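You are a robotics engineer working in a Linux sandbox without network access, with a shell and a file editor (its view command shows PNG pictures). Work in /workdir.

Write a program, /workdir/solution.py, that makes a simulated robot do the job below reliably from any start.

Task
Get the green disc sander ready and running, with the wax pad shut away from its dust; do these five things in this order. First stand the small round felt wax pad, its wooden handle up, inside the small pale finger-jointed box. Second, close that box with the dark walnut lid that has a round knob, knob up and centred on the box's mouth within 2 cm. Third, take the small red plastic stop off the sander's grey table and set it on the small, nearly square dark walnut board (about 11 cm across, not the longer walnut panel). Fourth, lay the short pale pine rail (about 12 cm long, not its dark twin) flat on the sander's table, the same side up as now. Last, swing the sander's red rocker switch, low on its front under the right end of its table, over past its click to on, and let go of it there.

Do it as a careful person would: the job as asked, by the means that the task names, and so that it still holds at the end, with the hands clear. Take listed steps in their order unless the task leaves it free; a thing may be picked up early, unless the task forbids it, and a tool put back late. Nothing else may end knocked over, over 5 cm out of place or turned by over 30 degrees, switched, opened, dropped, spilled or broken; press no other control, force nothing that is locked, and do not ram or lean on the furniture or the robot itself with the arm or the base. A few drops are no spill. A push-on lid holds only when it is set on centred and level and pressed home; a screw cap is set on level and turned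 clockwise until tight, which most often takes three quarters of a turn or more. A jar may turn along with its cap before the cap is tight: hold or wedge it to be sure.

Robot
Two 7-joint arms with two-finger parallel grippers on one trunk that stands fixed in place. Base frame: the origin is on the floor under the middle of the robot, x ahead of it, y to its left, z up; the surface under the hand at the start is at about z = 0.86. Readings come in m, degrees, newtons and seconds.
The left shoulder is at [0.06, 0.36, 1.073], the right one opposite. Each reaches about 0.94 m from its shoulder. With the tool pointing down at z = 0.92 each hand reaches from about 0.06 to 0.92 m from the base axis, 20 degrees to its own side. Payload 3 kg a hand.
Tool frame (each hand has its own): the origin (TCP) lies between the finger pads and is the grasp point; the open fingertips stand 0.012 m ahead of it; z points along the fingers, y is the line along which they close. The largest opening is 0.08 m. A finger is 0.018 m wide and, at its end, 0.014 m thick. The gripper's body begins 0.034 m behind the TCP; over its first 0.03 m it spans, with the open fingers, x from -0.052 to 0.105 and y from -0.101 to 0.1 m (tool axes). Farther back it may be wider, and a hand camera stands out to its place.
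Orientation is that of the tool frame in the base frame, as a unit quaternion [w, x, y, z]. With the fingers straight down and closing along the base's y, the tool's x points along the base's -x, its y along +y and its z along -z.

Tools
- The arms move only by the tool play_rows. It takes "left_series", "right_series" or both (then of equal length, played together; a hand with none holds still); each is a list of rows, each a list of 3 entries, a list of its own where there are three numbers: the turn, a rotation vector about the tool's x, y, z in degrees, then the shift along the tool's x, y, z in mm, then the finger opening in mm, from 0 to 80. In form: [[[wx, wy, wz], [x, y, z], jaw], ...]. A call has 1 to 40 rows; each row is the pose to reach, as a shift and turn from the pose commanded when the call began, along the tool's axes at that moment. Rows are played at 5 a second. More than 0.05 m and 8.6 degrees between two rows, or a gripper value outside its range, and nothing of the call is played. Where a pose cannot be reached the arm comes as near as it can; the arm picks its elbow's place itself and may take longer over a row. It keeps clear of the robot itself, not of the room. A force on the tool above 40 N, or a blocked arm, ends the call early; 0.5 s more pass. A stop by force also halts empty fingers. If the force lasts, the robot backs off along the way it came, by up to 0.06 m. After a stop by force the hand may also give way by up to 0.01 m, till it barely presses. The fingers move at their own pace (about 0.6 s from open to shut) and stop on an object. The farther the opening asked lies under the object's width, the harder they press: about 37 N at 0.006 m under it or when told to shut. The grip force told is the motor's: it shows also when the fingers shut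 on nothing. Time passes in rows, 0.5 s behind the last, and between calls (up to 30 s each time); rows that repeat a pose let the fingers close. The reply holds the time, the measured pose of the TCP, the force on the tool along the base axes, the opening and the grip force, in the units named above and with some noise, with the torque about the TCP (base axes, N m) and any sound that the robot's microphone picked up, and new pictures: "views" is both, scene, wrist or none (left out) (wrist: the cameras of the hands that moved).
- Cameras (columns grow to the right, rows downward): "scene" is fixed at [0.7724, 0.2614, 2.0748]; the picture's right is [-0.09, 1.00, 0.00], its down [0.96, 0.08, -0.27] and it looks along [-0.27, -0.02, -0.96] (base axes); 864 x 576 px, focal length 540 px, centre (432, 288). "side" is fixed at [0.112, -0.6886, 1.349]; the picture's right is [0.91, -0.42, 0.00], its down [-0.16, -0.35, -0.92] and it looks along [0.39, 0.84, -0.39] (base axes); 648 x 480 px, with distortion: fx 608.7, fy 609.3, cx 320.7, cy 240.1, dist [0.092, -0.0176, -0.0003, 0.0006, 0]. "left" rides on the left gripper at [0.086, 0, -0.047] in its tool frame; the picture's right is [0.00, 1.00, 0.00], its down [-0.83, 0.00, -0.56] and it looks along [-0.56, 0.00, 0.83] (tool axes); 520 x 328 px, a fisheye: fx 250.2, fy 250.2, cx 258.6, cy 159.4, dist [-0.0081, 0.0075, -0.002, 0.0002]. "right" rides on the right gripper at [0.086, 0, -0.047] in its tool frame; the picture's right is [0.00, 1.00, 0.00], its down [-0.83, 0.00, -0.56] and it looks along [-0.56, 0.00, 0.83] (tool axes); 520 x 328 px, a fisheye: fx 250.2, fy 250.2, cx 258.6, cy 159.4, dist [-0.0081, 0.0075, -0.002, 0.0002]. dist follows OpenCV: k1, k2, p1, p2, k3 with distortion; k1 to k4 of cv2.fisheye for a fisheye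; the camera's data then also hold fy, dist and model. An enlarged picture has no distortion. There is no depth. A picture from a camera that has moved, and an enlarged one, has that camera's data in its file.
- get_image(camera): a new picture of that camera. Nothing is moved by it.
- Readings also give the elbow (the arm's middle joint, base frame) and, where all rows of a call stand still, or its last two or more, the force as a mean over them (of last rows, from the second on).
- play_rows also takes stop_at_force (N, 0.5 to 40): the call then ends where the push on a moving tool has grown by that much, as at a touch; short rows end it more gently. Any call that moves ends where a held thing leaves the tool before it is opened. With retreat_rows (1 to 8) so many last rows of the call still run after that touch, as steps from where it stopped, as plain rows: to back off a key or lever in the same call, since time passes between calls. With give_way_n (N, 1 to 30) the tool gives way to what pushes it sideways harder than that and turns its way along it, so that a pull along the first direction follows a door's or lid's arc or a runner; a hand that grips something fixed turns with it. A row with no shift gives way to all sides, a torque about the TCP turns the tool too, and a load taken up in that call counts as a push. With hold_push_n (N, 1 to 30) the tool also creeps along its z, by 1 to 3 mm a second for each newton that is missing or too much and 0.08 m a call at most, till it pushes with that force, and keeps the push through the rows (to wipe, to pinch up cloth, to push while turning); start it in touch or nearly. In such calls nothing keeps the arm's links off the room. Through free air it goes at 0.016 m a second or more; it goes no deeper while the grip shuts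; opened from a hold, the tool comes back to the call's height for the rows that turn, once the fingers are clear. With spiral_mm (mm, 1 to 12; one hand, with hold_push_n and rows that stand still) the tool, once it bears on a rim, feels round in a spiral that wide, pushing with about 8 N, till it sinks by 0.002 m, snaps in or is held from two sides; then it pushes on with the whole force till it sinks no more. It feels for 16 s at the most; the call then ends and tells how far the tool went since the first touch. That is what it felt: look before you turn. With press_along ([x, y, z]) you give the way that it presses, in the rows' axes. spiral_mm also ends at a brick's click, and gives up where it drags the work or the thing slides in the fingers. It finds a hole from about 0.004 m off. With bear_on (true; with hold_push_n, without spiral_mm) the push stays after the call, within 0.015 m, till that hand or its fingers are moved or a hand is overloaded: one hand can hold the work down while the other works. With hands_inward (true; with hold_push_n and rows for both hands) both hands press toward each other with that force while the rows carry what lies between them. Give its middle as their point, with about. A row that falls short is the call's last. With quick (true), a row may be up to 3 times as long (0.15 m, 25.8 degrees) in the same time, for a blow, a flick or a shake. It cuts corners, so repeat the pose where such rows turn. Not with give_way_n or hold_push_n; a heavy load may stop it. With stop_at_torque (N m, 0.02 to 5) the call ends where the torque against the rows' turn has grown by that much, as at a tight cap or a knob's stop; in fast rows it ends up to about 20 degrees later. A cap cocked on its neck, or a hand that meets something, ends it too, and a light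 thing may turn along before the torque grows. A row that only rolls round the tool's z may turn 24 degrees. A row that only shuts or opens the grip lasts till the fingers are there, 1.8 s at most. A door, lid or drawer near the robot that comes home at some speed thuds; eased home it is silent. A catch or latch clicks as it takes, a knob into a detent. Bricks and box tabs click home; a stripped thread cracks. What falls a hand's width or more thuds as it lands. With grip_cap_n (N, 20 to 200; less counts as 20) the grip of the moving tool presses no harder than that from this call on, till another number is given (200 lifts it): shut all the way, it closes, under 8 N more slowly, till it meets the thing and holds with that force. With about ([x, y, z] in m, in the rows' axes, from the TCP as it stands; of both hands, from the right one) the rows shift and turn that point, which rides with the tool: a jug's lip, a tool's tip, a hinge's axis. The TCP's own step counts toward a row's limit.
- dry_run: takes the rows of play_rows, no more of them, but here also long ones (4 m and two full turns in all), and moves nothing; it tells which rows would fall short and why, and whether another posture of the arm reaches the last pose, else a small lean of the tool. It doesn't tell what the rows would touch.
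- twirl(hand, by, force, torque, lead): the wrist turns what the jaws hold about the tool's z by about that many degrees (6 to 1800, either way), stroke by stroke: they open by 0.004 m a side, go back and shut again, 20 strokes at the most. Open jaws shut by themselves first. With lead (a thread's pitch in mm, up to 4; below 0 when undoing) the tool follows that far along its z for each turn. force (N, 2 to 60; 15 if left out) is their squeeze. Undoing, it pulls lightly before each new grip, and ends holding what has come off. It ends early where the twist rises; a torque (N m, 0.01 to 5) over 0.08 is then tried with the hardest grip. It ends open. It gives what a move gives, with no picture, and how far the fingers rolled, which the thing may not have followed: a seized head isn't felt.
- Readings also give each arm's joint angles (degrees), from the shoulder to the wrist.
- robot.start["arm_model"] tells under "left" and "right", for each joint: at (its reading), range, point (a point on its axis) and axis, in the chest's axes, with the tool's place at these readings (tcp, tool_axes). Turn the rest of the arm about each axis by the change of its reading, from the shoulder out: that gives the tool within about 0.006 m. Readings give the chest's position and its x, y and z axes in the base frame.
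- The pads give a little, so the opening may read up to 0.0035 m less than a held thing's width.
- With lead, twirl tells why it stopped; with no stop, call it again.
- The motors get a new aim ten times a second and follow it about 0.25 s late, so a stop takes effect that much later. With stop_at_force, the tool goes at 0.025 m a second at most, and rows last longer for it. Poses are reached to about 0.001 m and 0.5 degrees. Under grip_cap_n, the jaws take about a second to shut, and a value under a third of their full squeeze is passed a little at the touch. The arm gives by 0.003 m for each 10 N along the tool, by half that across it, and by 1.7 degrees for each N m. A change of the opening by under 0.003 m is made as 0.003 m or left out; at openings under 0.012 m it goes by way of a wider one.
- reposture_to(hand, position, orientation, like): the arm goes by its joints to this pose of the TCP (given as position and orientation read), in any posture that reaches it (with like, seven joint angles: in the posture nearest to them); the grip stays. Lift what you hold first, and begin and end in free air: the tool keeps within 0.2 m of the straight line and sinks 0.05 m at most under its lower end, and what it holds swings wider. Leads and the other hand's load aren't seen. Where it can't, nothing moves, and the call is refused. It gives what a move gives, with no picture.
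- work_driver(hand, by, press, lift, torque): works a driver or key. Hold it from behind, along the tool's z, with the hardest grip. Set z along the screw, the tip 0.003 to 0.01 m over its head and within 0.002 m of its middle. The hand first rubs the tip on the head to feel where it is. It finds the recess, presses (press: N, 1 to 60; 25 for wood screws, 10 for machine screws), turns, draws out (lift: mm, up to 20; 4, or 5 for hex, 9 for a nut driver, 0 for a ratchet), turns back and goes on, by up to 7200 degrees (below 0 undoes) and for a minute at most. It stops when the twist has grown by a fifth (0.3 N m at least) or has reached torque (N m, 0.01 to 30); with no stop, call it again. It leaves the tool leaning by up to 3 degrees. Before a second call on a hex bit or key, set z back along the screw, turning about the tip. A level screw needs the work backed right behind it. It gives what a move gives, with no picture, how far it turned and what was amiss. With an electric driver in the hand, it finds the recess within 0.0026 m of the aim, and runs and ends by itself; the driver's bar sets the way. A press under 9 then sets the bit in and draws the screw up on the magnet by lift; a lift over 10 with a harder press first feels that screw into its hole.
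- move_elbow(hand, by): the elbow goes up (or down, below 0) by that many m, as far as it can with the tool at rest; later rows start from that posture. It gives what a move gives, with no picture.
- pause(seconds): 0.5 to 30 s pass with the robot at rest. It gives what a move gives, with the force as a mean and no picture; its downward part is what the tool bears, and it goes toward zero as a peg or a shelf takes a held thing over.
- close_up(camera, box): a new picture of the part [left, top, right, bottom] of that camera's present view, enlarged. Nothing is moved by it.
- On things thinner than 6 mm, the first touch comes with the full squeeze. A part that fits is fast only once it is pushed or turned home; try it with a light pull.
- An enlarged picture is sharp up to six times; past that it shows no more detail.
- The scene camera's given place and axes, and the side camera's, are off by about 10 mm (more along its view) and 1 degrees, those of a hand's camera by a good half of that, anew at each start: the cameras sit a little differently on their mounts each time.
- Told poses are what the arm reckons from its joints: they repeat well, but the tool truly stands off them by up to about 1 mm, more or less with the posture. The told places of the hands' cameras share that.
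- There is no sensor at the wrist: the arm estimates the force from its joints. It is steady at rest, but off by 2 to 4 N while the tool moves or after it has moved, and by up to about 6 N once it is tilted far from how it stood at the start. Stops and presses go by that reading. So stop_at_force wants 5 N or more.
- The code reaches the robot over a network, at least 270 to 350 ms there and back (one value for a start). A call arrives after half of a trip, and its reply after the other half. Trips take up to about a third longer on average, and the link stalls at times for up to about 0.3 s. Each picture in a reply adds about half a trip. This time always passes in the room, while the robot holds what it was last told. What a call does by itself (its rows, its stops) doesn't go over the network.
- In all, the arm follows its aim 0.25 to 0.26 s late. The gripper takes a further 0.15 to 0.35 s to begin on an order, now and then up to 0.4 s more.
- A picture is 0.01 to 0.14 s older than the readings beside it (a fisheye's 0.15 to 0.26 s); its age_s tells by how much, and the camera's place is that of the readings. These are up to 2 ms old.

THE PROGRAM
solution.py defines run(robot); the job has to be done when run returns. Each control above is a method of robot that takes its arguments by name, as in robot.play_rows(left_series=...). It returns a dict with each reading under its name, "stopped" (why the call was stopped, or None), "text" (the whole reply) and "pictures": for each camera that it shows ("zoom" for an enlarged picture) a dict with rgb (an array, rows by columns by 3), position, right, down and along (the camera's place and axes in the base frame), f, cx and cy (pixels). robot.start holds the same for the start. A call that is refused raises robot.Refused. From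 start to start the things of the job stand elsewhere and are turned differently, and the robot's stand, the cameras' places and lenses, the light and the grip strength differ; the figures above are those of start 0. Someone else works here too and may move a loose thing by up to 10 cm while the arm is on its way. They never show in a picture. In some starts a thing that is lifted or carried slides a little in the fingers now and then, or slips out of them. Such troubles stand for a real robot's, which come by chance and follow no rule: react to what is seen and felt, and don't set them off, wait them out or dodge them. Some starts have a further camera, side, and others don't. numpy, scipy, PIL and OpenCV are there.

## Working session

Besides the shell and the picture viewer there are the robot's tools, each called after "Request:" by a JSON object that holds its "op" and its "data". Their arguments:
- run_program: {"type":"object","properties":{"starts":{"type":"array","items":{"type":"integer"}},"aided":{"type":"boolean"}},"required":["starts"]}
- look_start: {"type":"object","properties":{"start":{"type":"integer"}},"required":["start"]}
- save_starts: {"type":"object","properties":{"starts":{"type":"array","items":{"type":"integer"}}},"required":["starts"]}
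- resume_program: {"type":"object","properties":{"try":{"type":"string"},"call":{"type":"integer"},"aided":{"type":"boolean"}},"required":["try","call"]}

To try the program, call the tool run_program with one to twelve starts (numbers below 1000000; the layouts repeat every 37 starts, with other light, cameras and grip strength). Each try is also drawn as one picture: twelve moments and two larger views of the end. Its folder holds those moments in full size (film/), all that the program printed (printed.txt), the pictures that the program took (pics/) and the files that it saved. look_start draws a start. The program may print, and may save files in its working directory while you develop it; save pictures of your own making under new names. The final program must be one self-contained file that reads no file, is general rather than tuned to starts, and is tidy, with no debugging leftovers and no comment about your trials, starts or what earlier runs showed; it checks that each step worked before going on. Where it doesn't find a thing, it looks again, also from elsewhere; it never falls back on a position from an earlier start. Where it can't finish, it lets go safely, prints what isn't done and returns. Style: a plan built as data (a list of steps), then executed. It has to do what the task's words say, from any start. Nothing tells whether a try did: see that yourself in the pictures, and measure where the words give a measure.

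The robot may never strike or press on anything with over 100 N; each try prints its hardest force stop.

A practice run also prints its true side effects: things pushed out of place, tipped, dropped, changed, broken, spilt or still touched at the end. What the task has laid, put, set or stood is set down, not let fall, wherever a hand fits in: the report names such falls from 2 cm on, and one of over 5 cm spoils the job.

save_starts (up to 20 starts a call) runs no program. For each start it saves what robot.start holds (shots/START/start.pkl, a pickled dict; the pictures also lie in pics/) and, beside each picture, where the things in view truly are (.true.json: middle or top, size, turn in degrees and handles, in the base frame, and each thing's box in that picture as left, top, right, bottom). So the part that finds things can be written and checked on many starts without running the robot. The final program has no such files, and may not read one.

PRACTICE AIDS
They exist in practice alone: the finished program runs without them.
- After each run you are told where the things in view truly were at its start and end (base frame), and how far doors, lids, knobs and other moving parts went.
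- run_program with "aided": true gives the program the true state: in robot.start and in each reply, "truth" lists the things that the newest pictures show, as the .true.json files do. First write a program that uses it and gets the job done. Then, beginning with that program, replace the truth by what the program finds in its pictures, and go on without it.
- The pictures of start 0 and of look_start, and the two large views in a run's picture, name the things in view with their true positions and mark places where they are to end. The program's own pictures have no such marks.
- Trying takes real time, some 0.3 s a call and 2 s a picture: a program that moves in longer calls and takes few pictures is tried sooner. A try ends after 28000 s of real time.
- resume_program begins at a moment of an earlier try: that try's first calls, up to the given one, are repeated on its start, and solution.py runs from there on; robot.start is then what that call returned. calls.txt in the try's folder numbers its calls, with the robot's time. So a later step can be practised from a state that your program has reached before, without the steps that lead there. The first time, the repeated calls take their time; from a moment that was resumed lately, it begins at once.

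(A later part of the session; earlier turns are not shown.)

```bash
cd /workdir; ls -la . src dev; wc -l src/*; cat src/a_head.py src/b_cam.py
```

```text
.:
total 40
drwxr-xr-x  8 agent agent 4096 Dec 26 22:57 .
drwxr-xr-x 22 root  root  4096 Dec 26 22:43 ..
drwxr-xr-x  2 agent agent 4096 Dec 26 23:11 dev
drwxr-xr-x  2 agent agent 4096 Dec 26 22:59 pics
drwxr-xr-x 12 agent agent 4096 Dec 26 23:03 runs
drwxr-xr-x 39 agent agent 4096 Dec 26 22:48 shots
-rw-r--r--  1 agent agent 3778 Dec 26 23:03 solution.py
drwxr-xr-x  2 agent agent 4096 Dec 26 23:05 src
drwxr-xr-x  3 agent agent 4096 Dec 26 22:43 start0
-rw-r--r--  1 agent agent  298 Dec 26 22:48 tr.py

dev:
total 72
drwxr-xr-x 2 agent agent 4096 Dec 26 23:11 .
drwxr-xr-x 8 agent agent 4096 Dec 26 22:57 ..
-rw-r--r-- 1 agent agent 1652 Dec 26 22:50 e1.py
-rw-r--r-- 1 agent agent 1112 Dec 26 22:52 e2.py
-rw-r--r-- 1 agent agent 1037 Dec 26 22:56 e3.py
-rw-r--r-- 1 agent agent 1234 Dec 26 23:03 e4.py
-rw-r--r-- 1 agent agent  745 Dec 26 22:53 grid.py
-rw-r--r-- 1 agent agent  511 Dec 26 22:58 lib.py
-rw-r--r-- 1 agent agent  817 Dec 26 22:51 mont.py
-rw-r--r-- 1 agent agent 1024 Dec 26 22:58 t1.py
-rw-r--r-- 1 agent agent 1422 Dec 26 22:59 t2.py
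-rw-r--r-- 1 agent agent 1236 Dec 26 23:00 t3.py
-rw-r--r-- 1 agent agent 1332 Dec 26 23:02 t4.py
-rw-r--r-- 1 agent agent 1018 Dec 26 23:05 t5.py
-rw-r--r-- 1 agent agent  724 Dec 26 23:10 t6.py
-rw-r--r-- 1 agent agent  958 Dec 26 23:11 t7.py
-rw-r--r-- 1 agent agent  629 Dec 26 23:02 tw.py
-rw-r--r-- 1 agent agent 2544 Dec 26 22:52 xlib.py

src:
total 48
drwxr-xr-x 2 agent agent  4096 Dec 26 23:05 .
drwxr-xr-x 8 agent agent  4096 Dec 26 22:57 ..
-rw-r--r-- 1 agent agent   513 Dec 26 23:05 a_head.py
-rw-r--r-- 1 agent agent  9618 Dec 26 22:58 b_cam.py
-rw-r--r-- 1 agent agent  4111 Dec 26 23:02 c_world.py
-rw-r--r-- 1 agent agent 13891 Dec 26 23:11 e_plan.py
   23 src/a_head.py
  205 src/b_cam.py
  110 src/c_world.py
  316 src/e_plan.py
  654 total
import functools
import heapq
import itertools
from dataclasses import dataclass, field, replace

import cv2
import numpy as np
from scipy import ndimage
from scipy.optimize import least_squares
from scipy.spatial.transform import Rotation

BENCH = 0.86
UP = np.array([0.0, 0.0, 1.0])
TOOL_DOWN = np.diag([-1.0, 1.0, -1.0])


def turn(axis, degrees):
    return Rotation.from_euler(axis, degrees, degrees=True).as_matrix()


def wrap(degrees, period=360):
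    return (degrees + period / 2) % period - period / 2


# ---------------------------------------------------------------- the hand's shape

def block(x, y, z):
    """The eight corners of an axis-aligned block."""
    return np.array(list(itertools.product(x, y, z)), float).reshape(2, 2, 2, 3)


def taper(x0, y0, z0, x1, y1, z1):
    """The eight corners of a block whose cross-section changes along z."""
    return np.concatenate([block(x0, y0, (z0, z0))[:, :, :1], block(x1, y1, (z1, z1))[:, :, :1]], 2)


def skin(corners, step=0.006):
    """Points that cover the faces of an eight-cornered solid."""
    grid, outer = corners, False
    for axis in range(3):
        count = int(np.ceil(np.linalg.norm(np.diff(corners, axis=axis), axis=-1).max() / step)) + 1
        share = np.linspace(0, 1, max(count, 2)).reshape([-1 if a == axis else 1 for a in range(4)])
        grid = np.take(grid, [0], axis) * (1 - share) + np.take(grid, [1], axis) * share
        outer = outer | (share == 0) | (share == 1)
    return grid[outer[..., 0]]


def finger_parts(opening):
    parts = []
    for side in (-1, 1):
        tip, root = side * (opening / 2 + np.array([[0, 0.014], [0.012, 0.026]]))
        parts += [block((-0.009, 0.009), tip, (-0.008, 0.012)),
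                  taper((-0.009, 0.009), tip, -0.008, (-0.0105, 0.0105), root, -0.022),
                  block((-0.0105, 0.0105), root, (-0.034, -0.022))]
    return parts


PALM_PARTS = [
    taper((-0.019, 0.019), (-0.093, 0.093), -0.034, (-0.022, 0.022), (-0.102, 0.102), -0.044),
    taper((-0.022, 0.022), (-0.102, 0.102), -0.044, (-0.031, 0.031), (-0.104, 0.104), -0.104),
    block((-0.053, -0.028), (-0.017, 0.017), (-0.085, -0.042)),
    block((-0.014, 0.014), (-0.014, 0.014), (-0.014, 0.014)) @ turn("y", 34) + (0.091, 0, -0.061),
    block((-0.03, 0.03), (-0.006, 0.006), (-0.006, 0.006)) @ turn("y", 28) + (0.055, 0, -0.082),
    block((-0.04, 0.04), (-0.095, 0.095), (-0.15, -0.104)),
]


# ---------------------------------------------------------------- cameras

class View:
    """A picture with its camera's model. `mount` corrects the camera's told pose, and
    `hidden` lists point sets whose outlines cover the room (the camera's own hand)."""

    def __init__(self, camera, picture, mount=np.zeros(6), hidden=()):
        self.camera, self.rgb = camera, np.asarray(picture["rgb"], np.uint8)
        self.told_at = np.array(picture["position"], float)
        axes = np.array([picture["right"], picture["down"], picture["along"]], float).T
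        self.told_axes = Rotation.from_matrix(axes).as_matrix()
        self.focal = np.array([picture["f"], picture.get("fy", picture["f"])])
        self.middle = np.array([picture["cx"], picture["cy"]]) - 0.5
        self.fisheye = picture["dist"] if picture.get("model") == "fisheye" else None
        self.remount(mount)
        self.usable = self.clear_pixels(hidden)

    def remount(self, mount):
        self.at = self.told_at + self.told_axes @ mount[:3]
        self.axes = self.told_axes @ Rotation.from_rotvec(mount[3:]).as_matrix()

    def clear_pixels(self, hidden):
        usable = np.ones(self.rgb.shape[:2], np.uint8)
        if self.fisheye is not None:
            rows, columns = np.indices(usable.shape)
            usable[np.hypot(columns - self.middle[0], rows - self.middle[1]) > self.focal[0]] = 0
        for points in hidden:
            points = points[(points - self.at) @ self.axes[:, 2] > 0.02]
            if len(points) > 2:
                cv2.fillConvexPoly(usable, cv2.convexHull(self.project(points).astype(np.int32)), 0)
        return cv2.erode(usable, np.ones((3, 3)), borderValue=0, borderType=cv2.BORDER_CONSTANT)

    def bend(self, angle):
        return angle * (1 + sum(k * angle ** (2 * i + 2) for i, k in enumerate(self.fisheye)))

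    def project(self, points):
        local = (np.asarray(points) - self.at) @ self.axes
        if self.fisheye is None:
            scale = 1 / np.maximum(local[..., 2], 1e-4)
        else:
            radius = np.hypot(local[..., 0], local[..., 1]) + 1e-12
            scale = self.bend(np.arctan2(radius, local[..., 2])) / radius
        return local[..., :2] * scale[..., None] * self.focal + self.middle

    def rays(self, pixels):
        flat = (np.asarray(pixels, float) - self.middle) / self.focal
        if self.fisheye is not None:
            radius = np.linalg.norm(flat, axis=-1, keepdims=True) + 1e-12
            angle = radius
            for _ in range(3):
                angle = angle + radius - self.bend(angle)
            flat = flat / radius * np.tan(np.minimum(angle, 1.5))
        return np.concatenate([flat, np.ones_like(flat[..., :1])], -1) @ self.axes.T

    def on_plane(self, pixels, z):
        rays = self.rays(pixels)
        return self.at + rays * ((z - self.at[2]) / rays[..., 2])[..., None]

    def sample(self, image, points):
        """The image's values at a 2-D array of points, and which of the points are in view."""
        pixels = np.clip(self.project(points), -9, 9999).astype(np.float32)
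        values = cv2.remap(image, pixels, None, cv2.INTER_LINEAR, borderMode=cv2.BORDER_REPLICATE)
        return values, cv2.remap(self.usable, pixels, None, cv2.INTER_NEAREST) > 0

    def steep(self, points, degrees):
        """Which points are seen from within so many degrees of straight above."""
        ray = self.at - points
        return ray[..., 2] > np.cos(np.radians(degrees)) * np.linalg.norm(ray, axis=-1)


def hand_outline(position, axes, opening):
    """The parts of a hand that its own camera sees, a little swollen, in the base frame."""
    swell = block(*[(-0.005, 0.005)] * 3).reshape(-1, 1, 3)
    return [(skin(part, 0.02) + swell).reshape(-1, 3) @ axes.T + position
            for part in finger_parts(opening) + PALM_PARTS[:1]]


class Grid:
    """A level raster over the bench; rows run along x and columns along y."""

    def __init__(self, low, high, step):
        self.low, self.step = np.array(low[:2], float), step
        self.shape = tuple(np.ceil((np.array(high[:2]) - self.low) / step).astype(int) + 1)

    def place(self, cells, z):
        xy = self.low + np.asarray(cells) * self.step
        return np.concatenate([xy, np.full_like(xy[..., :1], z)], -1)

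    def points(self, z):
        return self.place(np.moveaxis(np.indices(self.shape), 0, -1), z)


def blur(image, sigma):
    return cv2.GaussianBlur(image, (0, 0), sigma)


def grain(view, points, fine=1.0, coarse=5.0):
    """The view's band-passed log brightness on a raster of points."""
    light, seen = view.sample(np.log(view.rgb.mean(2, dtype=np.float32) + 20), points)
    return blur(light, fine) - blur(light, coarse), seen


def bench_matches(views, grid, reach):
    """Spots of the bench found in two views: (view, pixels, other view, pixels) per pair."""
    points, half, matches = grid.points(BENCH), 12, []
    flats = []
    for view in views:
        image, seen = grain(view, points)
        flats.append((image, cv2.erode((seen & view.steep(points, 52)).astype(np.uint8),
                                       np.ones((2 * half + 1,) * 2))))
    for (a, (one, seen_a)), (b, (other, seen_b)) in itertools.combinations(enumerate(flats), 2):
        both = cv2.erode(seen_a & seen_b, np.ones((3, 3)))
        edge = half + reach
        both[:edge], both[-edge:], both[:, :edge], both[:, -edge:] = 0, 0, 0, 0
        corners = cv2.goodFeaturesToTrack(np.clip(one, -0.06, 0.06), 120, 0.02, 12, mask=both, blockSize=9)
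        here, there = [], []
        for column, row in (() if corners is None else corners[:, 0].astype(int)):
            fit = cv2.matchTemplate(other[row - edge:row + edge + 1, column - edge:column + edge + 1],
                                    one[row - half:row + half + 1, column - half:column + half + 1],
                                    cv2.TM_CCOEFF_NORMED)
            i, j = np.unravel_index(fit.argmax(), fit.shape)
            if fit[i, j] > 0.75 and 0 < i < 2 * reach and 0 < j < 2 * reach:
                here.append((row, column))
                there.append((row + i - reach + vertex(*fit[i - 1:i + 2, j]),
                              column + j - reach + vertex(*fit[i, j - 1:j + 2])))
        if here:
            matches.append((views[a], views[a].project(grid.place(here, BENCH)),
                            views[b], views[b].project(grid.place(there, BENCH))))
    return matches


def vertex(before, peak, after):
    """Where the parabola through three neighbouring samples peaks."""
    return 0.5 * (before - after) / np.minimum(before - 2 * peak + after, -1e-9)


def calibrate(views, grid):
    """The corrections of the cameras' mounts that make all views agree on the bench's grain."""
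    cameras = sorted({view.camera for view in views})
    spread = np.tile([0.006] * 3 + [0.012] * 3, len(cameras))

    def mounts(values):
        found = dict(zip(cameras, (values * spread).reshape(-1, 6)))
        for view in views:
            view.remount(found[view.camera])
        return found

    def misfit(values):
        mounts(values)
        gaps = np.concatenate([a.on_plane(p, BENCH) - b.on_plane(q, BENCH) for a, p, b, q in matches])
        return np.r_[gaps[:, :2].ravel() / scale, 0.3 * values]

    values = np.zeros(len(spread))
    for reach, scales in ((26, (0.01, 0.003)), (6, (0.0015,)), (3, (0.0007,))):
        mounts(values)
        matches = bench_matches(views, grid, reach)
        for scale in scales if matches else ():
            values = least_squares(misfit, values, loss="cauchy", max_nfev=25).x
    agreeing = int((np.abs(misfit(values)) < 2).sum() // 2) if matches else 0
    return mounts(values), agreeing
```

```bash
cd /workdir; cat src/c_world.py src/e_plan.py
```

```text
# ---------------------------------------------------------------- the things

@dataclass(frozen=True, eq=False)
class Pose:
    at: np.ndarray
    axes: np.ndarray = field(default_factory=lambda: np.eye(3))

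    def __matmul__(self, other):
        return Pose(self.place(other.at), self.axes @ other.axes)

    def place(self, points):
        return np.asarray(points) @ self.axes.T + self.at

    def local(self, points):
        return (points - self.at) @ self.axes

    def inverse(self):
        return Pose(-self.at @ self.axes, self.axes.T)

    def shifted(self, by):
        return Pose(self.at + by, self.axes)

    @property
    def yaw(self):
        return np.degrees(np.arctan2(self.axes[1, 0], self.axes[0, 0]))

    @property
    def tilt(self):
        return np.degrees(np.arccos(np.clip(self.axes[2, 2], -1, 1)))


def level(x, y, z, yaw=0.0):
    return Pose(np.array([x, y, z], float), turn("z", yaw))


@dataclass(frozen=True, eq=False)
class Solid:
    """A block, or a cylinder about its own z, with these half sizes."""
    pose: Pose
    half: np.ndarray
    round: bool = False

    def moved(self, pose):
        return replace(self, pose=pose @ self.pose)

    def distance(self, points):
        x, y, z = np.moveaxis(np.abs(self.pose.local(points)), -1, 0)
        gaps = [np.hypot(x, y) - self.half[0]] if self.round else [x - self.half[0], y - self.half[1]]
        gaps.append(z - self.half[2])
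        return np.sqrt(sum(np.maximum(gap, 0) ** 2 for gap in gaps)) + np.minimum(np.maximum.reduce(gaps), 0)

    def skin(self):
        points = skin(block(*[(-h, h) for h in self.half]))
        if self.round:
            flat = points[:, :2]
            flat *= (np.abs(flat).max(1) / (np.linalg.norm(flat, axis=1) + 1e-9))[:, None]
        return self.pose.place(points)


def cuboid(x, y, z):
    ends = np.array([x, y, z]) / 1000
    return Solid(Pose(ends.mean(1)), (ends[:, 1] - ends[:, 0]) / 2)


def upright_drum(radius, z):
    return replace(cuboid((-radius, radius), (-radius, radius), z), round=True)


def level_drum(radius, x, z):
    """A cylinder whose axis runs along x at the height z."""
    return upright_drum(radius, x).moved(Pose(np.array([0, 0, z / 1000]), turn("y", 90)))


# Shapes in mm. The loose things stand on their origin; the sander's origin is the middle of
# its table, with x pointing at the disc.
SHAPES = {
    "pad": [upright_drum(14, (16, 50)), upright_drum(23, (0, 16))],
    "lid": [cuboid((-75, 75), (-50, 50), (4, 12)), upright_drum(9, (12, 34)),
            cuboid((-63, 63), (-38, 38), (0, 4))],
    "box": [cuboid((-75, 75), (40, 50), (0, 60)), cuboid((-75, 75), (-50, -40), (0, 60)),
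            cuboid((65, 75), (-50, 50), (0, 60)), cuboid((-75, -65), (-50, 50), (0, 60)),
            cuboid((-65, 65), (-40, 40), (0, 5))],
    "stop": [cuboid((-16, 16), (-14, 14), (0, 7)), cuboid((-16, 16), (7, 14), (7, 30)),
             cuboid((-16, -9), (-14, 7), (7, 21))],
    "rail": [cuboid((-55, 55), (-22.5, 22.5), (0, 22))],
    "board": [cuboid((-50, 50), (-55, 55), (0, 16))],
    "sander": [cuboid((-48, 48), (-100, 100), (-10, 0)),
               level_drum(75, (52, 64), 15), level_drum(84, (64, 78), 15), level_drum(53, (78, 235), 15),
               cuboid((52, 122), (-149, -93), (-110, -30)), cuboid((8, 200), (-76, 76), (-100, -10)),
               cuboid((-22, 205), (-91, 91), (-110, -100))],
}
SKINS = {name: np.concatenate([solid.skin() for solid in shape]) for name, shape in SHAPES.items()}
TABLE_HEIGHT = 0.11
BENCH_TOP = Solid(level(0.9, 0, BENCH - 0.05), np.array([0.75, 2.0, 0.05]))


def solids_of(things, but=()):
    return [solid.moved(pose) for name, pose in things.items() if name not in but for solid in SHAPES[name]]


def clearance(points, solids, most=0.05):
    """How far the points keep from the solids, counted up to `most`."""
    low, high = points.min(0), points.max(0)
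    middle, radius = (low + high) / 2, np.linalg.norm(high - low) / 2
    for solid in solids:
        if solid.distance(middle) < radius + most:
            most = min(most, solid.distance(points).min())
    return most


# ---------------------------------------------------------------- planning

SIDES = {"left": 1, "right": -1}
PALM = np.concatenate([skin(part, 0.008) for part in PALM_PARTS])
CARRY_FLOOR = BENCH + 0.08


def tool(at, yaw=0.0, lean=0.0, roll=0.0):
    """A tool pose, from pointing down; a positive lean points it toward its camera's side."""
    return Pose(np.array(at, float), turn("ZYX", (yaw, lean, roll)) @ TOOL_DOWN)


def shoulder(side):
    return np.array([0.06, 0.36 * SIDES[side], 1.073])


def unwind(side, twist):
    """The angle among twist's full turns that the wrist's last joint can take."""
    return wrap(twist + 45 * SIDES[side]) - 45 * SIDES[side]


def angles(side, pose):
    yaw, lean, roll = Rotation.from_matrix(pose.axes @ TOOL_DOWN).as_euler("ZYX", degrees=True)
    x, y, _ = pose.at - shoulder(side)
    bearing = np.degrees(np.arctan2(y, x))
    return np.array([bearing + unwind(side, yaw - bearing), lean, roll])


def strain(side, pose):
    """How awkward a tool pose is for an arm; infinite where it is out of reach."""
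    x, _, z = pose.axes.T
    flange = pose.at - 0.207 * z - shoulder(side)
    outward = flange - (flange @ z) * z
    outward /= np.linalg.norm(outward)
    stretch = np.linalg.norm(flange - 0.088 * outward)
    twist = unwind(side, np.degrees(np.arctan2(np.cross(outward, x) @ z, -outward @ x)))
    wound = abs(twist + 45 * SIDES[side])
    if not 0.215 < stretch < 0.713 or wound > 152:
        return np.inf
    return (ramp(stretch, 0.685, 0.70) + ramp(stretch, 0.27, 0.24) + ramp(wound, 125, 145)
            + 0.5 * (twist / 180) ** 2)


def ramp(value, free, costly):
    """A penalty that starts at `free`, is 1 at `costly` and grows with the square."""
    return max(0.0, (value - free) / (costly - free)) ** 2


def trace(side, stations, step, degrees=8.0):
    """Poses along straight legs through the stations, the first station left out."""
    poses = []
    for a, b in zip(stations, stations[1:]):
        start, end = angles(side, a), angles(side, b)
        count = max(1, int(np.ceil(max(np.linalg.norm(b.at - a.at) / step,
                                       np.abs(end - start).sum() / degrees))))
        poses += [tool(a.at + (b.at - a.at) * k / count, *(start + (end - start) * k / count))
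                  for k in range(1, count + 1)]
    return poses


@functools.cache
def finger_skin(opening_mm):
    return np.concatenate([skin(part, 0.005) for part in finger_parts(opening_mm / 1000)])


@dataclass(frozen=True, eq=False)
class Grip:
    """A way to hold a thing: the tool's pose in the thing's frame, and the thing's width there."""
    tool: Pose
    width: float
    cost: float = 0.0
    spare: float = 0.014

    @property
    def opening(self):
        return self.width + self.spare


class Room:
    """What a hand has to keep clear of while it handles the thing `name`."""

    def __init__(self, things, clutter, name=None):
        self.solids = solids_of(things, [name]) + [BENCH_TOP]
        self.clutter, self.name = clutter, name

    def gap(self, pose, opening, grip=None):
        """The hand's clearance; fingers and a held thing may come closer to what is under them."""
        low = pose.place(finger_skin(round(opening * 1000)))
        gap = min(clearance(pose.place(PALM), self.solids), clearance(low + 0.009 * UP, self.solids))
        if grip is not None:
            held = (pose @ grip.tool.inverse()).place(SKINS[self.name][::3])
            gap = min(gap, clearance(held + 0.012 * UP, self.solids) + 0.003)
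        return gap

    def crowding(self, pose, opening):
        """How awkward it is for the hand to be here; infinite where it would touch."""
        palm = pose.place(PALM)
        lowest = palm[:, 2].min() - BENCH
        gap = self.gap(pose, opening) if lowest > 0.012 else 0
        if gap < 0.004:
            return np.inf
        hand = np.concatenate([palm, pose.place(finger_skin(round(opening * 1000)))])
        return ramp(gap, 0.011, 0.008) + ramp(lowest, 0.04, 0.028) + self.clutter.cost(hand)

    def passable(self, side, stations, opening, grip, margin, step=0.025):
        return all(strain(side, pose) < np.inf and self.gap(pose, opening, grip) > margin
                   for pose in trace(side, stations, step, 14))

    def way_out(self, side, pose, grip):
        """Stations from a grasp or set-down pose up to where the thing can be carried about."""
        foot = (pose @ grip.tool.inverse()).place(SKINS[self.name])[:, 2].min()
        rise = max(CARRY_FLOOR - foot, 0.045)
        across = np.cross(pose.axes[:, 1], UP)
        ways = []
        for slant, length in ((0, 0), (25, 0.04), (50, 0.03), (50, 0.06), (80, 0.03), (80, 0.05)):
            for sign in (1, -1) if slant else (1,):
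                leg = length * (np.cos(np.radians(slant)) * UP + sign * np.sin(np.radians(slant)) * across)
                stations = [pose] + [pose.shifted(leg)] * bool(slant) + [pose.shifted([*leg[:2], rise])]
                poses = trace(side, stations, 0.008)
                if all(strain(side, p) < np.inf for p in poses):
                    gap = min(min(self.gap(p, grip.opening), self.gap(p, grip.width, grip)) for p in poses)
                    ways.append((ramp(gap, 0.011, 0.008) + slant / 50 if gap > 0.004 else np.inf, stations))
            if ways and min(cost for cost, _ in ways) < 0.5 + slant / 50:
                break
        return min(ways, key=lambda way: way[0], default=(np.inf, None))

    def route(self, side, start, end, opening, grip=None):
        """The shortest of some simple ways through free air, or None."""
        def raised(pose, z):
            return pose.shifted((z - pose.at[2]) * UP)

        middle = tool((start.at + end.at) / 2, *(angles(side, start) + angles(side, end)) / 2)
        ways = [[start, end]]
        for top in max(start.at[2], end.at[2]) + np.array([0, 0.03, 0.06, 0.1, 0.15, 0.22]):
            ways.append([start, raised(start, top), raised(end, top), end])
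            for back in (0, 0.07, 0.15, -0.1):
                via = raised(middle, top).shifted([-back, 0, 0])
                ways += [[start, via, end], [start, raised(start, top), via, end],
                         [start, via, raised(end, top), end]]
        ways.sort(key=lambda way: sum(np.linalg.norm(b.at - a.at) for a, b in zip(way, way[1:])))
        margin = min(0.02, *(self.gap(pose, opening, grip) - 0.002 for pose in (start, end)))
        return next((way for way in ways if self.passable(side, way, opening, grip, margin)), None)


@dataclass(frozen=True, eq=False)
class Transfer:
    """A planned move of a thing; `lift` and `lower` both run from the surface upward."""
    side: str
    grip: Grip
    goal: Pose
    lift: list
    lower: list
    cost: float


def transfers(room, pose, grips, goals, sides=tuple(SIDES), limit=25.0):
    """Yields ways to move the room's thing from its pose to one of the goals, the best first.

    The search is best-first: each stage adds to a candidate's cost, and dearer checks are made
    only while the candidate is still the cheapest."""
    known = {}

    def once(function, hand, *more):
        key = (function.__name__, *np.round(hand.at, 3), *np.round(hand.axes[:, :2].ravel(), 2), *more)
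        if key not in known:
            known[key] = function(hand, *more)
        return known[key]

    def pick(cost, side, grip):
        yield cost + once(room.crowding, pose @ grip.tool, grip.opening), leave, side, grip

    def leave(cost, side, grip):
        more, lift = room.way_out(side, pose @ grip.tool, grip)
        for goal, penalty in goals if more < np.inf else ():
            yield cost + more + penalty, put, side, grip, lift, goal

    def put(cost, side, grip, lift, goal):
        hand = goal @ grip.tool
        more = strain(side, hand)
        if more < np.inf and abs(hand.axes[2, 1]) < 0.3:
            yield cost + more + once(room.crowding, hand, grip.opening), arrive, side, grip, lift, goal

    def arrive(cost, side, grip, lift, goal):
        more, lower = room.way_out(side, goal @ grip.tool, grip)
        yield cost + more, None, side, grip, goal, lift, lower

    order = itertools.count()
    queue = [(grip.cost + strain(side, pose @ grip.tool), next(order), pick, side, grip)
             for grip in grips for side in sides]
    heapq.heapify(queue)
    while queue and queue[0][0] < limit:
        cost, _, stage, *rest = heapq.heappop(queue)
        if stage is None:
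            yield Transfer(*rest, cost)
        else:
            for cost, *rest in stage(cost, *rest):
                heapq.heappush(queue, (cost, next(order), *rest))


def grips_at(pose, point, closing, width, cost=0.0, spare=0.014, leans=range(-50, 51, 10)):
    """Grips that close along a direction on a point (both in the thing's frame), at several leans.

    The point is raised where the fingertips would come too near the surface under the thing."""
    closing = pose.axes @ closing
    if abs(closing[2]) > 0.3:
        return
    yaw = np.degrees(np.arctan2(-closing[0], closing[1]))
    for flip, lean in itertools.product((0, 180), leans):
        hand = tool(pose.place(point), yaw + flip, lean)
        dip = 0.012 * np.cos(np.radians(lean)) + 0.009 * abs(np.sin(np.radians(lean)))
        hand = hand.shifted(max(0, pose.at[2] + 0.0025 + dip - hand.at[2]) * UP)
        yield Grip(pose.inverse() @ hand, width, cost + (lean / 30) ** 2, spare)


def heading(degrees):
    return turn("z", degrees)[:, 0]


def pad_grips(pose):
    for yaw, (z, cost) in itertools.product(range(0, 180, 15), ((0.039, 0), (0.045, 1.5))):
        yield from grips_at(pose, (0, 0, z), heading(yaw - pose.yaw), 0.028, cost)


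def lid_grips(pose):
    for yaw in range(0, 180, 15):
        yield from grips_at(pose, (0, 0, 0.027), heading(yaw), 0.018, 0.3 * abs(wrap(yaw, 180)) / 90,
                            spare=0.02, leans=range(-30, 31, 10))


def stop_grips(pose):
    for askew in (0, -10, 10, -20, 20, -30, 30, -40, 40):
        cos, sin = np.cos(np.radians(askew)), abs(np.sin(np.radians(askew)))
        for point, yaw, width, depth in (((0, 0.004, 0), 0, 0.032, 0.028), ((-0.005, 0, 0), 90, 0.028, 0.032)):
            yield from grips_at(pose, np.array(point) * (askew == 0), heading(yaw + askew),
                                width * cos + depth * sin, abs(askew) / 4, spare=0.011)


def rail_grips(pose):
    for along in np.arange(-0.04, 0.041, 0.01):
        yield from grips_at(pose, (along, 0, 0.016), heading(90), 0.045, (along / 0.03) ** 2,
                            leans=range(-40, 41, 10))


def in_box(things):
    box = things["box"]
    return [(box @ level(along, 0, 0.005, yaw), abs(along) / 0.02)
            for along in (0, -0.02, 0.02) for yaw in range(0, 360, 15)]


def on_box(things):
    return [(things["box"] @ level(0, 0, 0.056, yaw), 0) for yaw in (0, 180)]


def on_board(things):
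    board = things["board"]
    x, y, _ = shoulder("left") - board.at
    inward = board.local(board.at + [x, y, 0]) / np.hypot(x, y)
    return [(board @ level(*(near * inward[:2]), 0.016, yaw), (near / 0.015) ** 2)
            for near in (0, 0.012, 0.024) for yaw in range(0, 360, 15)]


def on_table(things):
    """Places where the rail lies wholly on the sander's table, clear of the disc.

    The palm has to pass the disc's guard, so the useful ones are toward the table's ends."""
    goals = []
    for side, askew, inset, end in itertools.product((1, -1), (0, 7, 14, 21), (0.004, 0.01), (90, -90)):
        cos, sin = np.cos(np.radians(askew)), np.sin(np.radians(askew))
        x = -0.048 + 0.004 + 0.0225 * cos + 0.055 * sin
        y = 0.1 - inset - 0.055 * cos - 0.0225 * sin
        goals.append((things["sander"] @ level(x, side * y, 0, end + side * askew),
                      (askew / 25) ** 2 + 0.3 * (inset < 0.005)))
    return goals


ROCKER = np.array([0.037, -0.121, -0.046])
ROCKER_TRAVEL = 0.006
ROCKER_OFF_HALF = cuboid((34, 52), (-136, -106), (-86, -64))


def presses(room, sander):
    """Ways to push the rocker's upper half in with shut fingers, the best first.

    Each is a side and the stations from free air to the first touch."""
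    ahead = sander.axes[:, 0]
    tips = block((-0.009, 0.009), (-0.014, 0.014), (-0.008, 0.012)).reshape(-1, 3)
    room.solids.append(ROCKER_OFF_HALF.moved(sander))
    found = []
    for yaw, lean, roll in itertools.product(range(-180, 180, 15), range(-50, 71, 10), range(-40, 41, 10)):
        axes = tool(np.zeros(3), sander.yaw + yaw, lean, roll).axes
        if axes[:, 2] @ ahead < 0.25:
            continue
        corners = tips @ axes.T
        weight = np.exp(corners @ ahead / 0.002)
        tip = weight @ corners / weight.sum()
        tip += ahead * ((corners @ ahead).max() - tip @ ahead)
        touch = Pose(sander.place(ROCKER) - tip, axes)
        deepest = touch.shifted(ROCKER_TRAVEL * ahead)
        if deepest.place(PALM[::7])[:, 2].min() < BENCH + 0.03 or clearance(deepest.place(PALM[::7]), room.solids) < 0.006:
            continue
        for side in SIDES:
            cost = strain(side, deepest) + (lean ** 2 + roll ** 2) / 45 ** 2
            if cost < np.inf:
                near = touch.shifted(-0.012 * ahead)
                gap = min(min(clearance(p.place(PALM), room.solids) for p in (near, deepest)),
                          clearance(near.place(finger_skin(0)), room.solids))
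                found.append((cost + ramp(gap, 0.014, 0.011) + room.clutter.cost(near.place(PALM)), side, touch))
    for cost, side, touch in sorted(found, key=lambda option: option[0]):
        near = touch.shifted(-0.012 * ahead)
        for away in (UP, -touch.axes[:, 2], (UP - touch.axes[:, 2]) / 2):
            stations = [near.shifted(0.1 * away), near]
            if room.passable(side, stations, 0, None, 0.006, 0.008):
                yield side, stations + [touch]
                break
```

```bash
cd /workdir; cat tr.py dev/lib.py dev/tw.py dev/t2.py dev/t7.py dev/xlib.py dev/e4.py dev/mont.py
```

```text
import json,glob,pickle,numpy as np
def truth(s):
    T={}
    for f in glob.glob(f'/workdir/shots/{s}/pics/*.true.json'):
        for t in json.load(open(f))['things']:
            T.setdefault(t['name'],t)
    return T
def start(s): return pickle.load(open(f'/workdir/shots/{s}/start.pkl','rb'))
import sys,pickle,glob,time; sys.path.insert(0,'/workdir/dev')
from mont import mont
for _f in sorted(glob.glob('/workdir/src/[a-y]_*.py')): exec(compile(open(_f).read(),_f,'exec'))
CAM_AX=np.array([[0,1,0],[-.8267,0,-.5626],[-.5626,0,.8267]]).T
def mkview(c,p,opening=.08,mount=np.zeros(6)):
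    hid=()
    if c in('left','right'):
        A=np.array([p['right'],p['down'],p['along']]).T; R=A@CAM_AX.T
        hid=hand_outline(np.array(p['position'])-R@[.086,0,-.047],R,opening)
    return View(c,p,mount,hid)
import sys; sys.path.insert(0,'/workdir')
from tr import truth,start
def things_from_truth(T):
    o={}
    def P(t,dz=0):
        return level(*t['centre'][:2],t['foot_top_z'][0],t['yaw'])
    for k,n in dict(pad='felt wax pad',lid='walnut box lid',stop='red rail stop',board='walnut blank',rail='pegged pine rail').items():
        if n in T: o[k]=P(T[n])
    if 'rail' in o: o['rail']=o['rail']@level(-.002,0,0)
    if 'box mouth' in T: t=T['box mouth']; o['box']=level(*t['top'][:2],BENCH,t['yaw'])
    if 'sander table' in T: t=T['sander table']; o['sander']=level(t['top'][0]+.002,t['top'][1],.97,t['yaw']+90)
    return o
exec(open('/workdir/dev/lib.py').read())
def load(s):
    f=f'/workdir/runs/006_start{s}/survey.pkl'; d=pickle.load(open(f,'rb')); m=pickle.load(open(f.replace('survey','mount'),'rb'))
    return [mkview(c,p,mount=m[c]) for c,p in d['views']],d['truth']
def plane(v,O,A,B,ra,rb,step=.0004,tick=.01):
    a=np.arange(ra[0],ra[1],step);b=np.arange(rb[0],rb[1],step)
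    P=O+a[:,None,None]*np.array(A,float)+b[None,:,None]*np.array(B,float)
    im,_=v.sample(v.rgb,P); im=(255*(im[:,:,::-1]/255.)**.75).astype(np.uint8).copy()
    for i in range(int(np.ceil(ra[0]/tick)),int(ra[1]/tick)+1):
        for j in range(int(np.ceil(rb[0]/tick)),int(rb[1]/tick)+1):
            u=(int(round((j*tick-rb[0])/step)),int(round((i*tick-ra[0])/step))); big=i%5==0 and j%5==0
            cv2.circle(im,u,2 if big else 1,(0,0,255) if big else (255,255,0),-1)
            if big: cv2.putText(im,'%d,%d'%(round(i*tick*1000),round(j*tick*1000)),(u[0]+3,u[1]-3),0,.4,(255,0,255),1)
    return im
if __name__=='__main__':
    V,T=load(14); S=np.array(T['sander table']['top']); X,Y,Z=np.eye(3)
    ims=[plane(V[3],S,X,Y,(-.11,.15),(-.17,.13)),plane(V[3],S+[0,0,-.05],X,Y,(-.11,.15),(-.33,-.08)),plane(V[8],S+[0,0,-.03],X,Y,(-.0,.26),(-.17,.13)),
    plane(V[3],S+[.052,0,0],-Z,Y,(-.13,.13),(-.17,.13)),plane(V[8],S+[0,0,-.10],X,Y,(-.06,.26),(-.17,.13)),plane(V[8],S+[0,0,.015],X,Y,(-.0,.3),(-.17,.13))]
    mont(ims,'/workdir/pics/a.png',3,620)
exec(open('/workdir/dev/lib.py').read()); exec(open('/workdir/dev/tw.py').read())
class NoC:
    def cost(s,p): return 0
for s in (0,4,9,21,25,6,8):
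    th=things_from_truth(truth(s)); th['lid']=on_box(th)[0][0]; del th['stop'],th['pad']
    t=time.time(); room=Room(th,NoC(),'rail'); p=next(transfers(room,th['rail'],list(rail_grips(th['rail'])),on_table(th)),None)
    q=th['sander'].inverse()@p.goal; print(s,p.side,round(p.cost,1),angles(p.side,p.lower[0]).round(),np.round(q.at[:2]*1000),round(wrap(q.yaw+90,180)),round(p.grip.tool.at[0]*1000),round(time.time()-t,1))
    th['rail']=p.goal
    t=time.time(); room=Room(th,NoC())
    for k,(side,st) in zip(range(3),presses(room,th['sander'])):
        T=st[-1]; print('   ',side,angles(side,T).round(),T.axes[:,2].round(2),round(clearance(T.shifted([.006,0,0]).place(PALM),room.solids),4),round(clearance(st[-2].place(finger_skin(0)),room.solids),4),(st[0].at-st[1].at).round(2),round(time.time()-t,1))
import numpy as np, pickle, cv2
from scipy.spatial.transform import Rotation as Rot, Slerp
def qR(q): return Rot.from_quat([q[1],q[2],q[3],q[0]]).as_matrix()
DOWN=np.diag([-1.,1,-1])
def Rz(a): return Rot.from_euler('z',a,degrees=True).as_matrix()
def Ry(a): return Rot.from_euler('y',a,degrees=True).as_matrix()
def Rx(a): return Rot.from_euler('x',a,degrees=True).as_matrix()
class X:
    def __init__(s,robot):
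        s.r=robot; s.last=robot.start; s.n=0
        s.T={t['name']:t for t in robot.start.get('truth',[])} if isinstance(robot.start.get('truth'),list) else robot.start.get('truth')
    def pose(s,h): return np.array(s.last[h+'_position']),qR(s.last[h+'_orientation'])
    def rows(s,h,p,R,jaw,step=.04):
        p0,R0=s.pose(h); d=R0.T@(np.array(p)-p0); w=Rot.from_matrix(R0.T@R).as_rotvec(degrees=True)
        n=int(max(1,np.ceil(np.linalg.norm(d)/step),np.ceil(np.linalg.norm(w)/8)))
        return [[list(map(float,w*k/n)),list(map(float,d*1000*k/n)),jaw] for k in range(1,n+1)]
    def go(s,h,p,R,jaw=80,step=.04,**kw):
        s.last=s.r.play_rows(**{h+'_series':s.rows(h,p,R,jaw,step)},**kw)
        p1,R1=s.pose(h)
        print('go',h,np.round(p,3),'err',np.round((p1-p)*1000,1),np.round(Rot.from_matrix(R1.T@R).as_rotvec(degrees=True),2),s.last['stopped'],s.last[h+'_contact_force'],s.last[h+'_joint angles'])
        return s.last
    def save(s,name,pic):
        pickle.dump({'pic':pic,'state':{k:v for k,v in s.last.items() if k!='pictures'}},open(name+'.pkl','wb'))
    def img(s,cam,name):
        r=s.r.get_image(camera=cam); s.save(name,r['pictures'][cam]); return r
    def zoom(s,cam,box,name):
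        r=s.r.close_up(camera=cam,box=[int(b) for b in box]); s.save(name,r['pictures']['zoom']); return r
def proj(pic,P):
    P=np.atleast_2d(P)-pic['position']; x=P@pic['right'];y=P@pic['down'];z=P@pic['along']
    m=pic.get('model'); fy=pic.get('fy',pic['f'])
    if m=='fisheye':
        r=np.hypot(x,y);t=np.arctan2(r,z);k=pic['dist'];td=t*(1+k[0]*t**2+k[1]*t**4+k[2]*t**6+k[3]*t**8);u=x*td/r;v=y*td/r
    else:
        u=x/z;v=y/z
        if m=='radial':
            k=pic['dist'];r2=u*u+v*v;g=1+k[0]*r2+k[1]*r2**2+k[4]*r2**3
            u,v=u*g+2*k[2]*u*v+k[3]*(r2+2*u*u),v*g+k[2]*(r2+2*v*v)+2*k[3]*u*v
    return np.c_[u*pic['f']+pic['cx'],v*fy+pic['cy']]
def zoom_at(x,cam,pic,P,half,name):
    u,v=proj(pic,P)[0]; H,W=pic['rgb'].shape[:2]; a=1 if pic.get('model')=='fisheye' else W/H
    u=np.clip(u,half*a,W-half*a); v=np.clip(v,half,H-half); return x.zoom(cam,[u-half*a,v-half,u+half*a,v+half],name)
def run(robot):
    x=X(robot)
    def dry(h,poses):
        p0,R0=x.pose(h)
        rows=[[list(map(float,Rot.from_matrix(R0.T@R).as_rotvec(degrees=True))),list(map(float,R0.T@(np.array(p)-p0)*1000)),80] for p,R in poses]
        return robot.dry_run(**{h+'_series':rows})['text']
    x.go('right',[.42,-.58,1.28],DOWN)
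    print(dry('left',[([X_,.36,.92],DOWN) for X_ in np.arange(.78,.881,.01)]))
    print(dry('left',[([X_,.36,.9],Ry(-25)@DOWN) for X_ in np.arange(.88,.981,.01)]))
    x.go('left',[.42,.58,1.28],DOWN)
    x.go('right',[.5,-.2,1.1],DOWN)
    for p in ([.319,-.362],[.281,-.313],[.273,-.255],[.25,-.36]):
        for yaw in (0,90,180-1):
          for lean in (0,20):
            R=Rz(yaw)@Ry(lean if yaw<100 else -lean)@DOWN
            print(p,yaw,lean,dry('right',[(p+[1.0],R),(p+[.886],R)]))
    x.go('right',[.33,-.313,1.0],DOWN); print(x.last['right_elbow'])
    x.go('right',[.281,-.313,.92],DOWN); print(x.last['right_elbow'])
    x.go('right',[.5,-.2,1.1],DOWN); print(x.last['right_elbow'])
    x.go('right',[.42,-.58,1.28],DOWN)
    x.go('left',[.8,.58,1.1],DOWN)
    x.go('left',[.84,.5,.97],DOWN)
    x.go('left',[.85,.5,.97],DOWN)
    x.go('left',[.87,.5,.97],DOWN)
    x.go('left',[.6,.5,1.1],DOWN)
import sys,cv2,numpy as np,pickle
def load(f):
    if f.endswith('.pkl'): return pickle.load(open(f,'rb'))['pic']['rgb'][:,:,::-1].copy()
    return cv2.imread(f)
def mont(ims,out,cols=3,h=480,labels=None):
    t=[]
    for i,im in enumerate(ims):
        im=cv2.resize(im,(int(im.shape[1]*h/im.shape[0]),h),interpolation=cv2.INTER_AREA if im.shape[0]>h else cv2.INTER_CUBIC)
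        if labels: cv2.putText(im,str(labels[i]),(4,16),0,.5,(0,255,255),1)
        t.append(im)
    rows=[np.hstack(t[i:i+cols]) for i in range(0,len(t),cols)]
    W=max(r.shape[1] for r in rows)
    cv2.imwrite(out,np.vstack([np.pad(r,((0,0),(0,W-r.shape[1]),(0,0))) for r in rows]))
if __name__=='__main__':
    out,cols,h=sys.argv[1:4]; fs=sys.argv[4:]
    mont([load(f) for f in fs],out,int(cols),int(h),[f.split('/')[-1] for f in fs])
```

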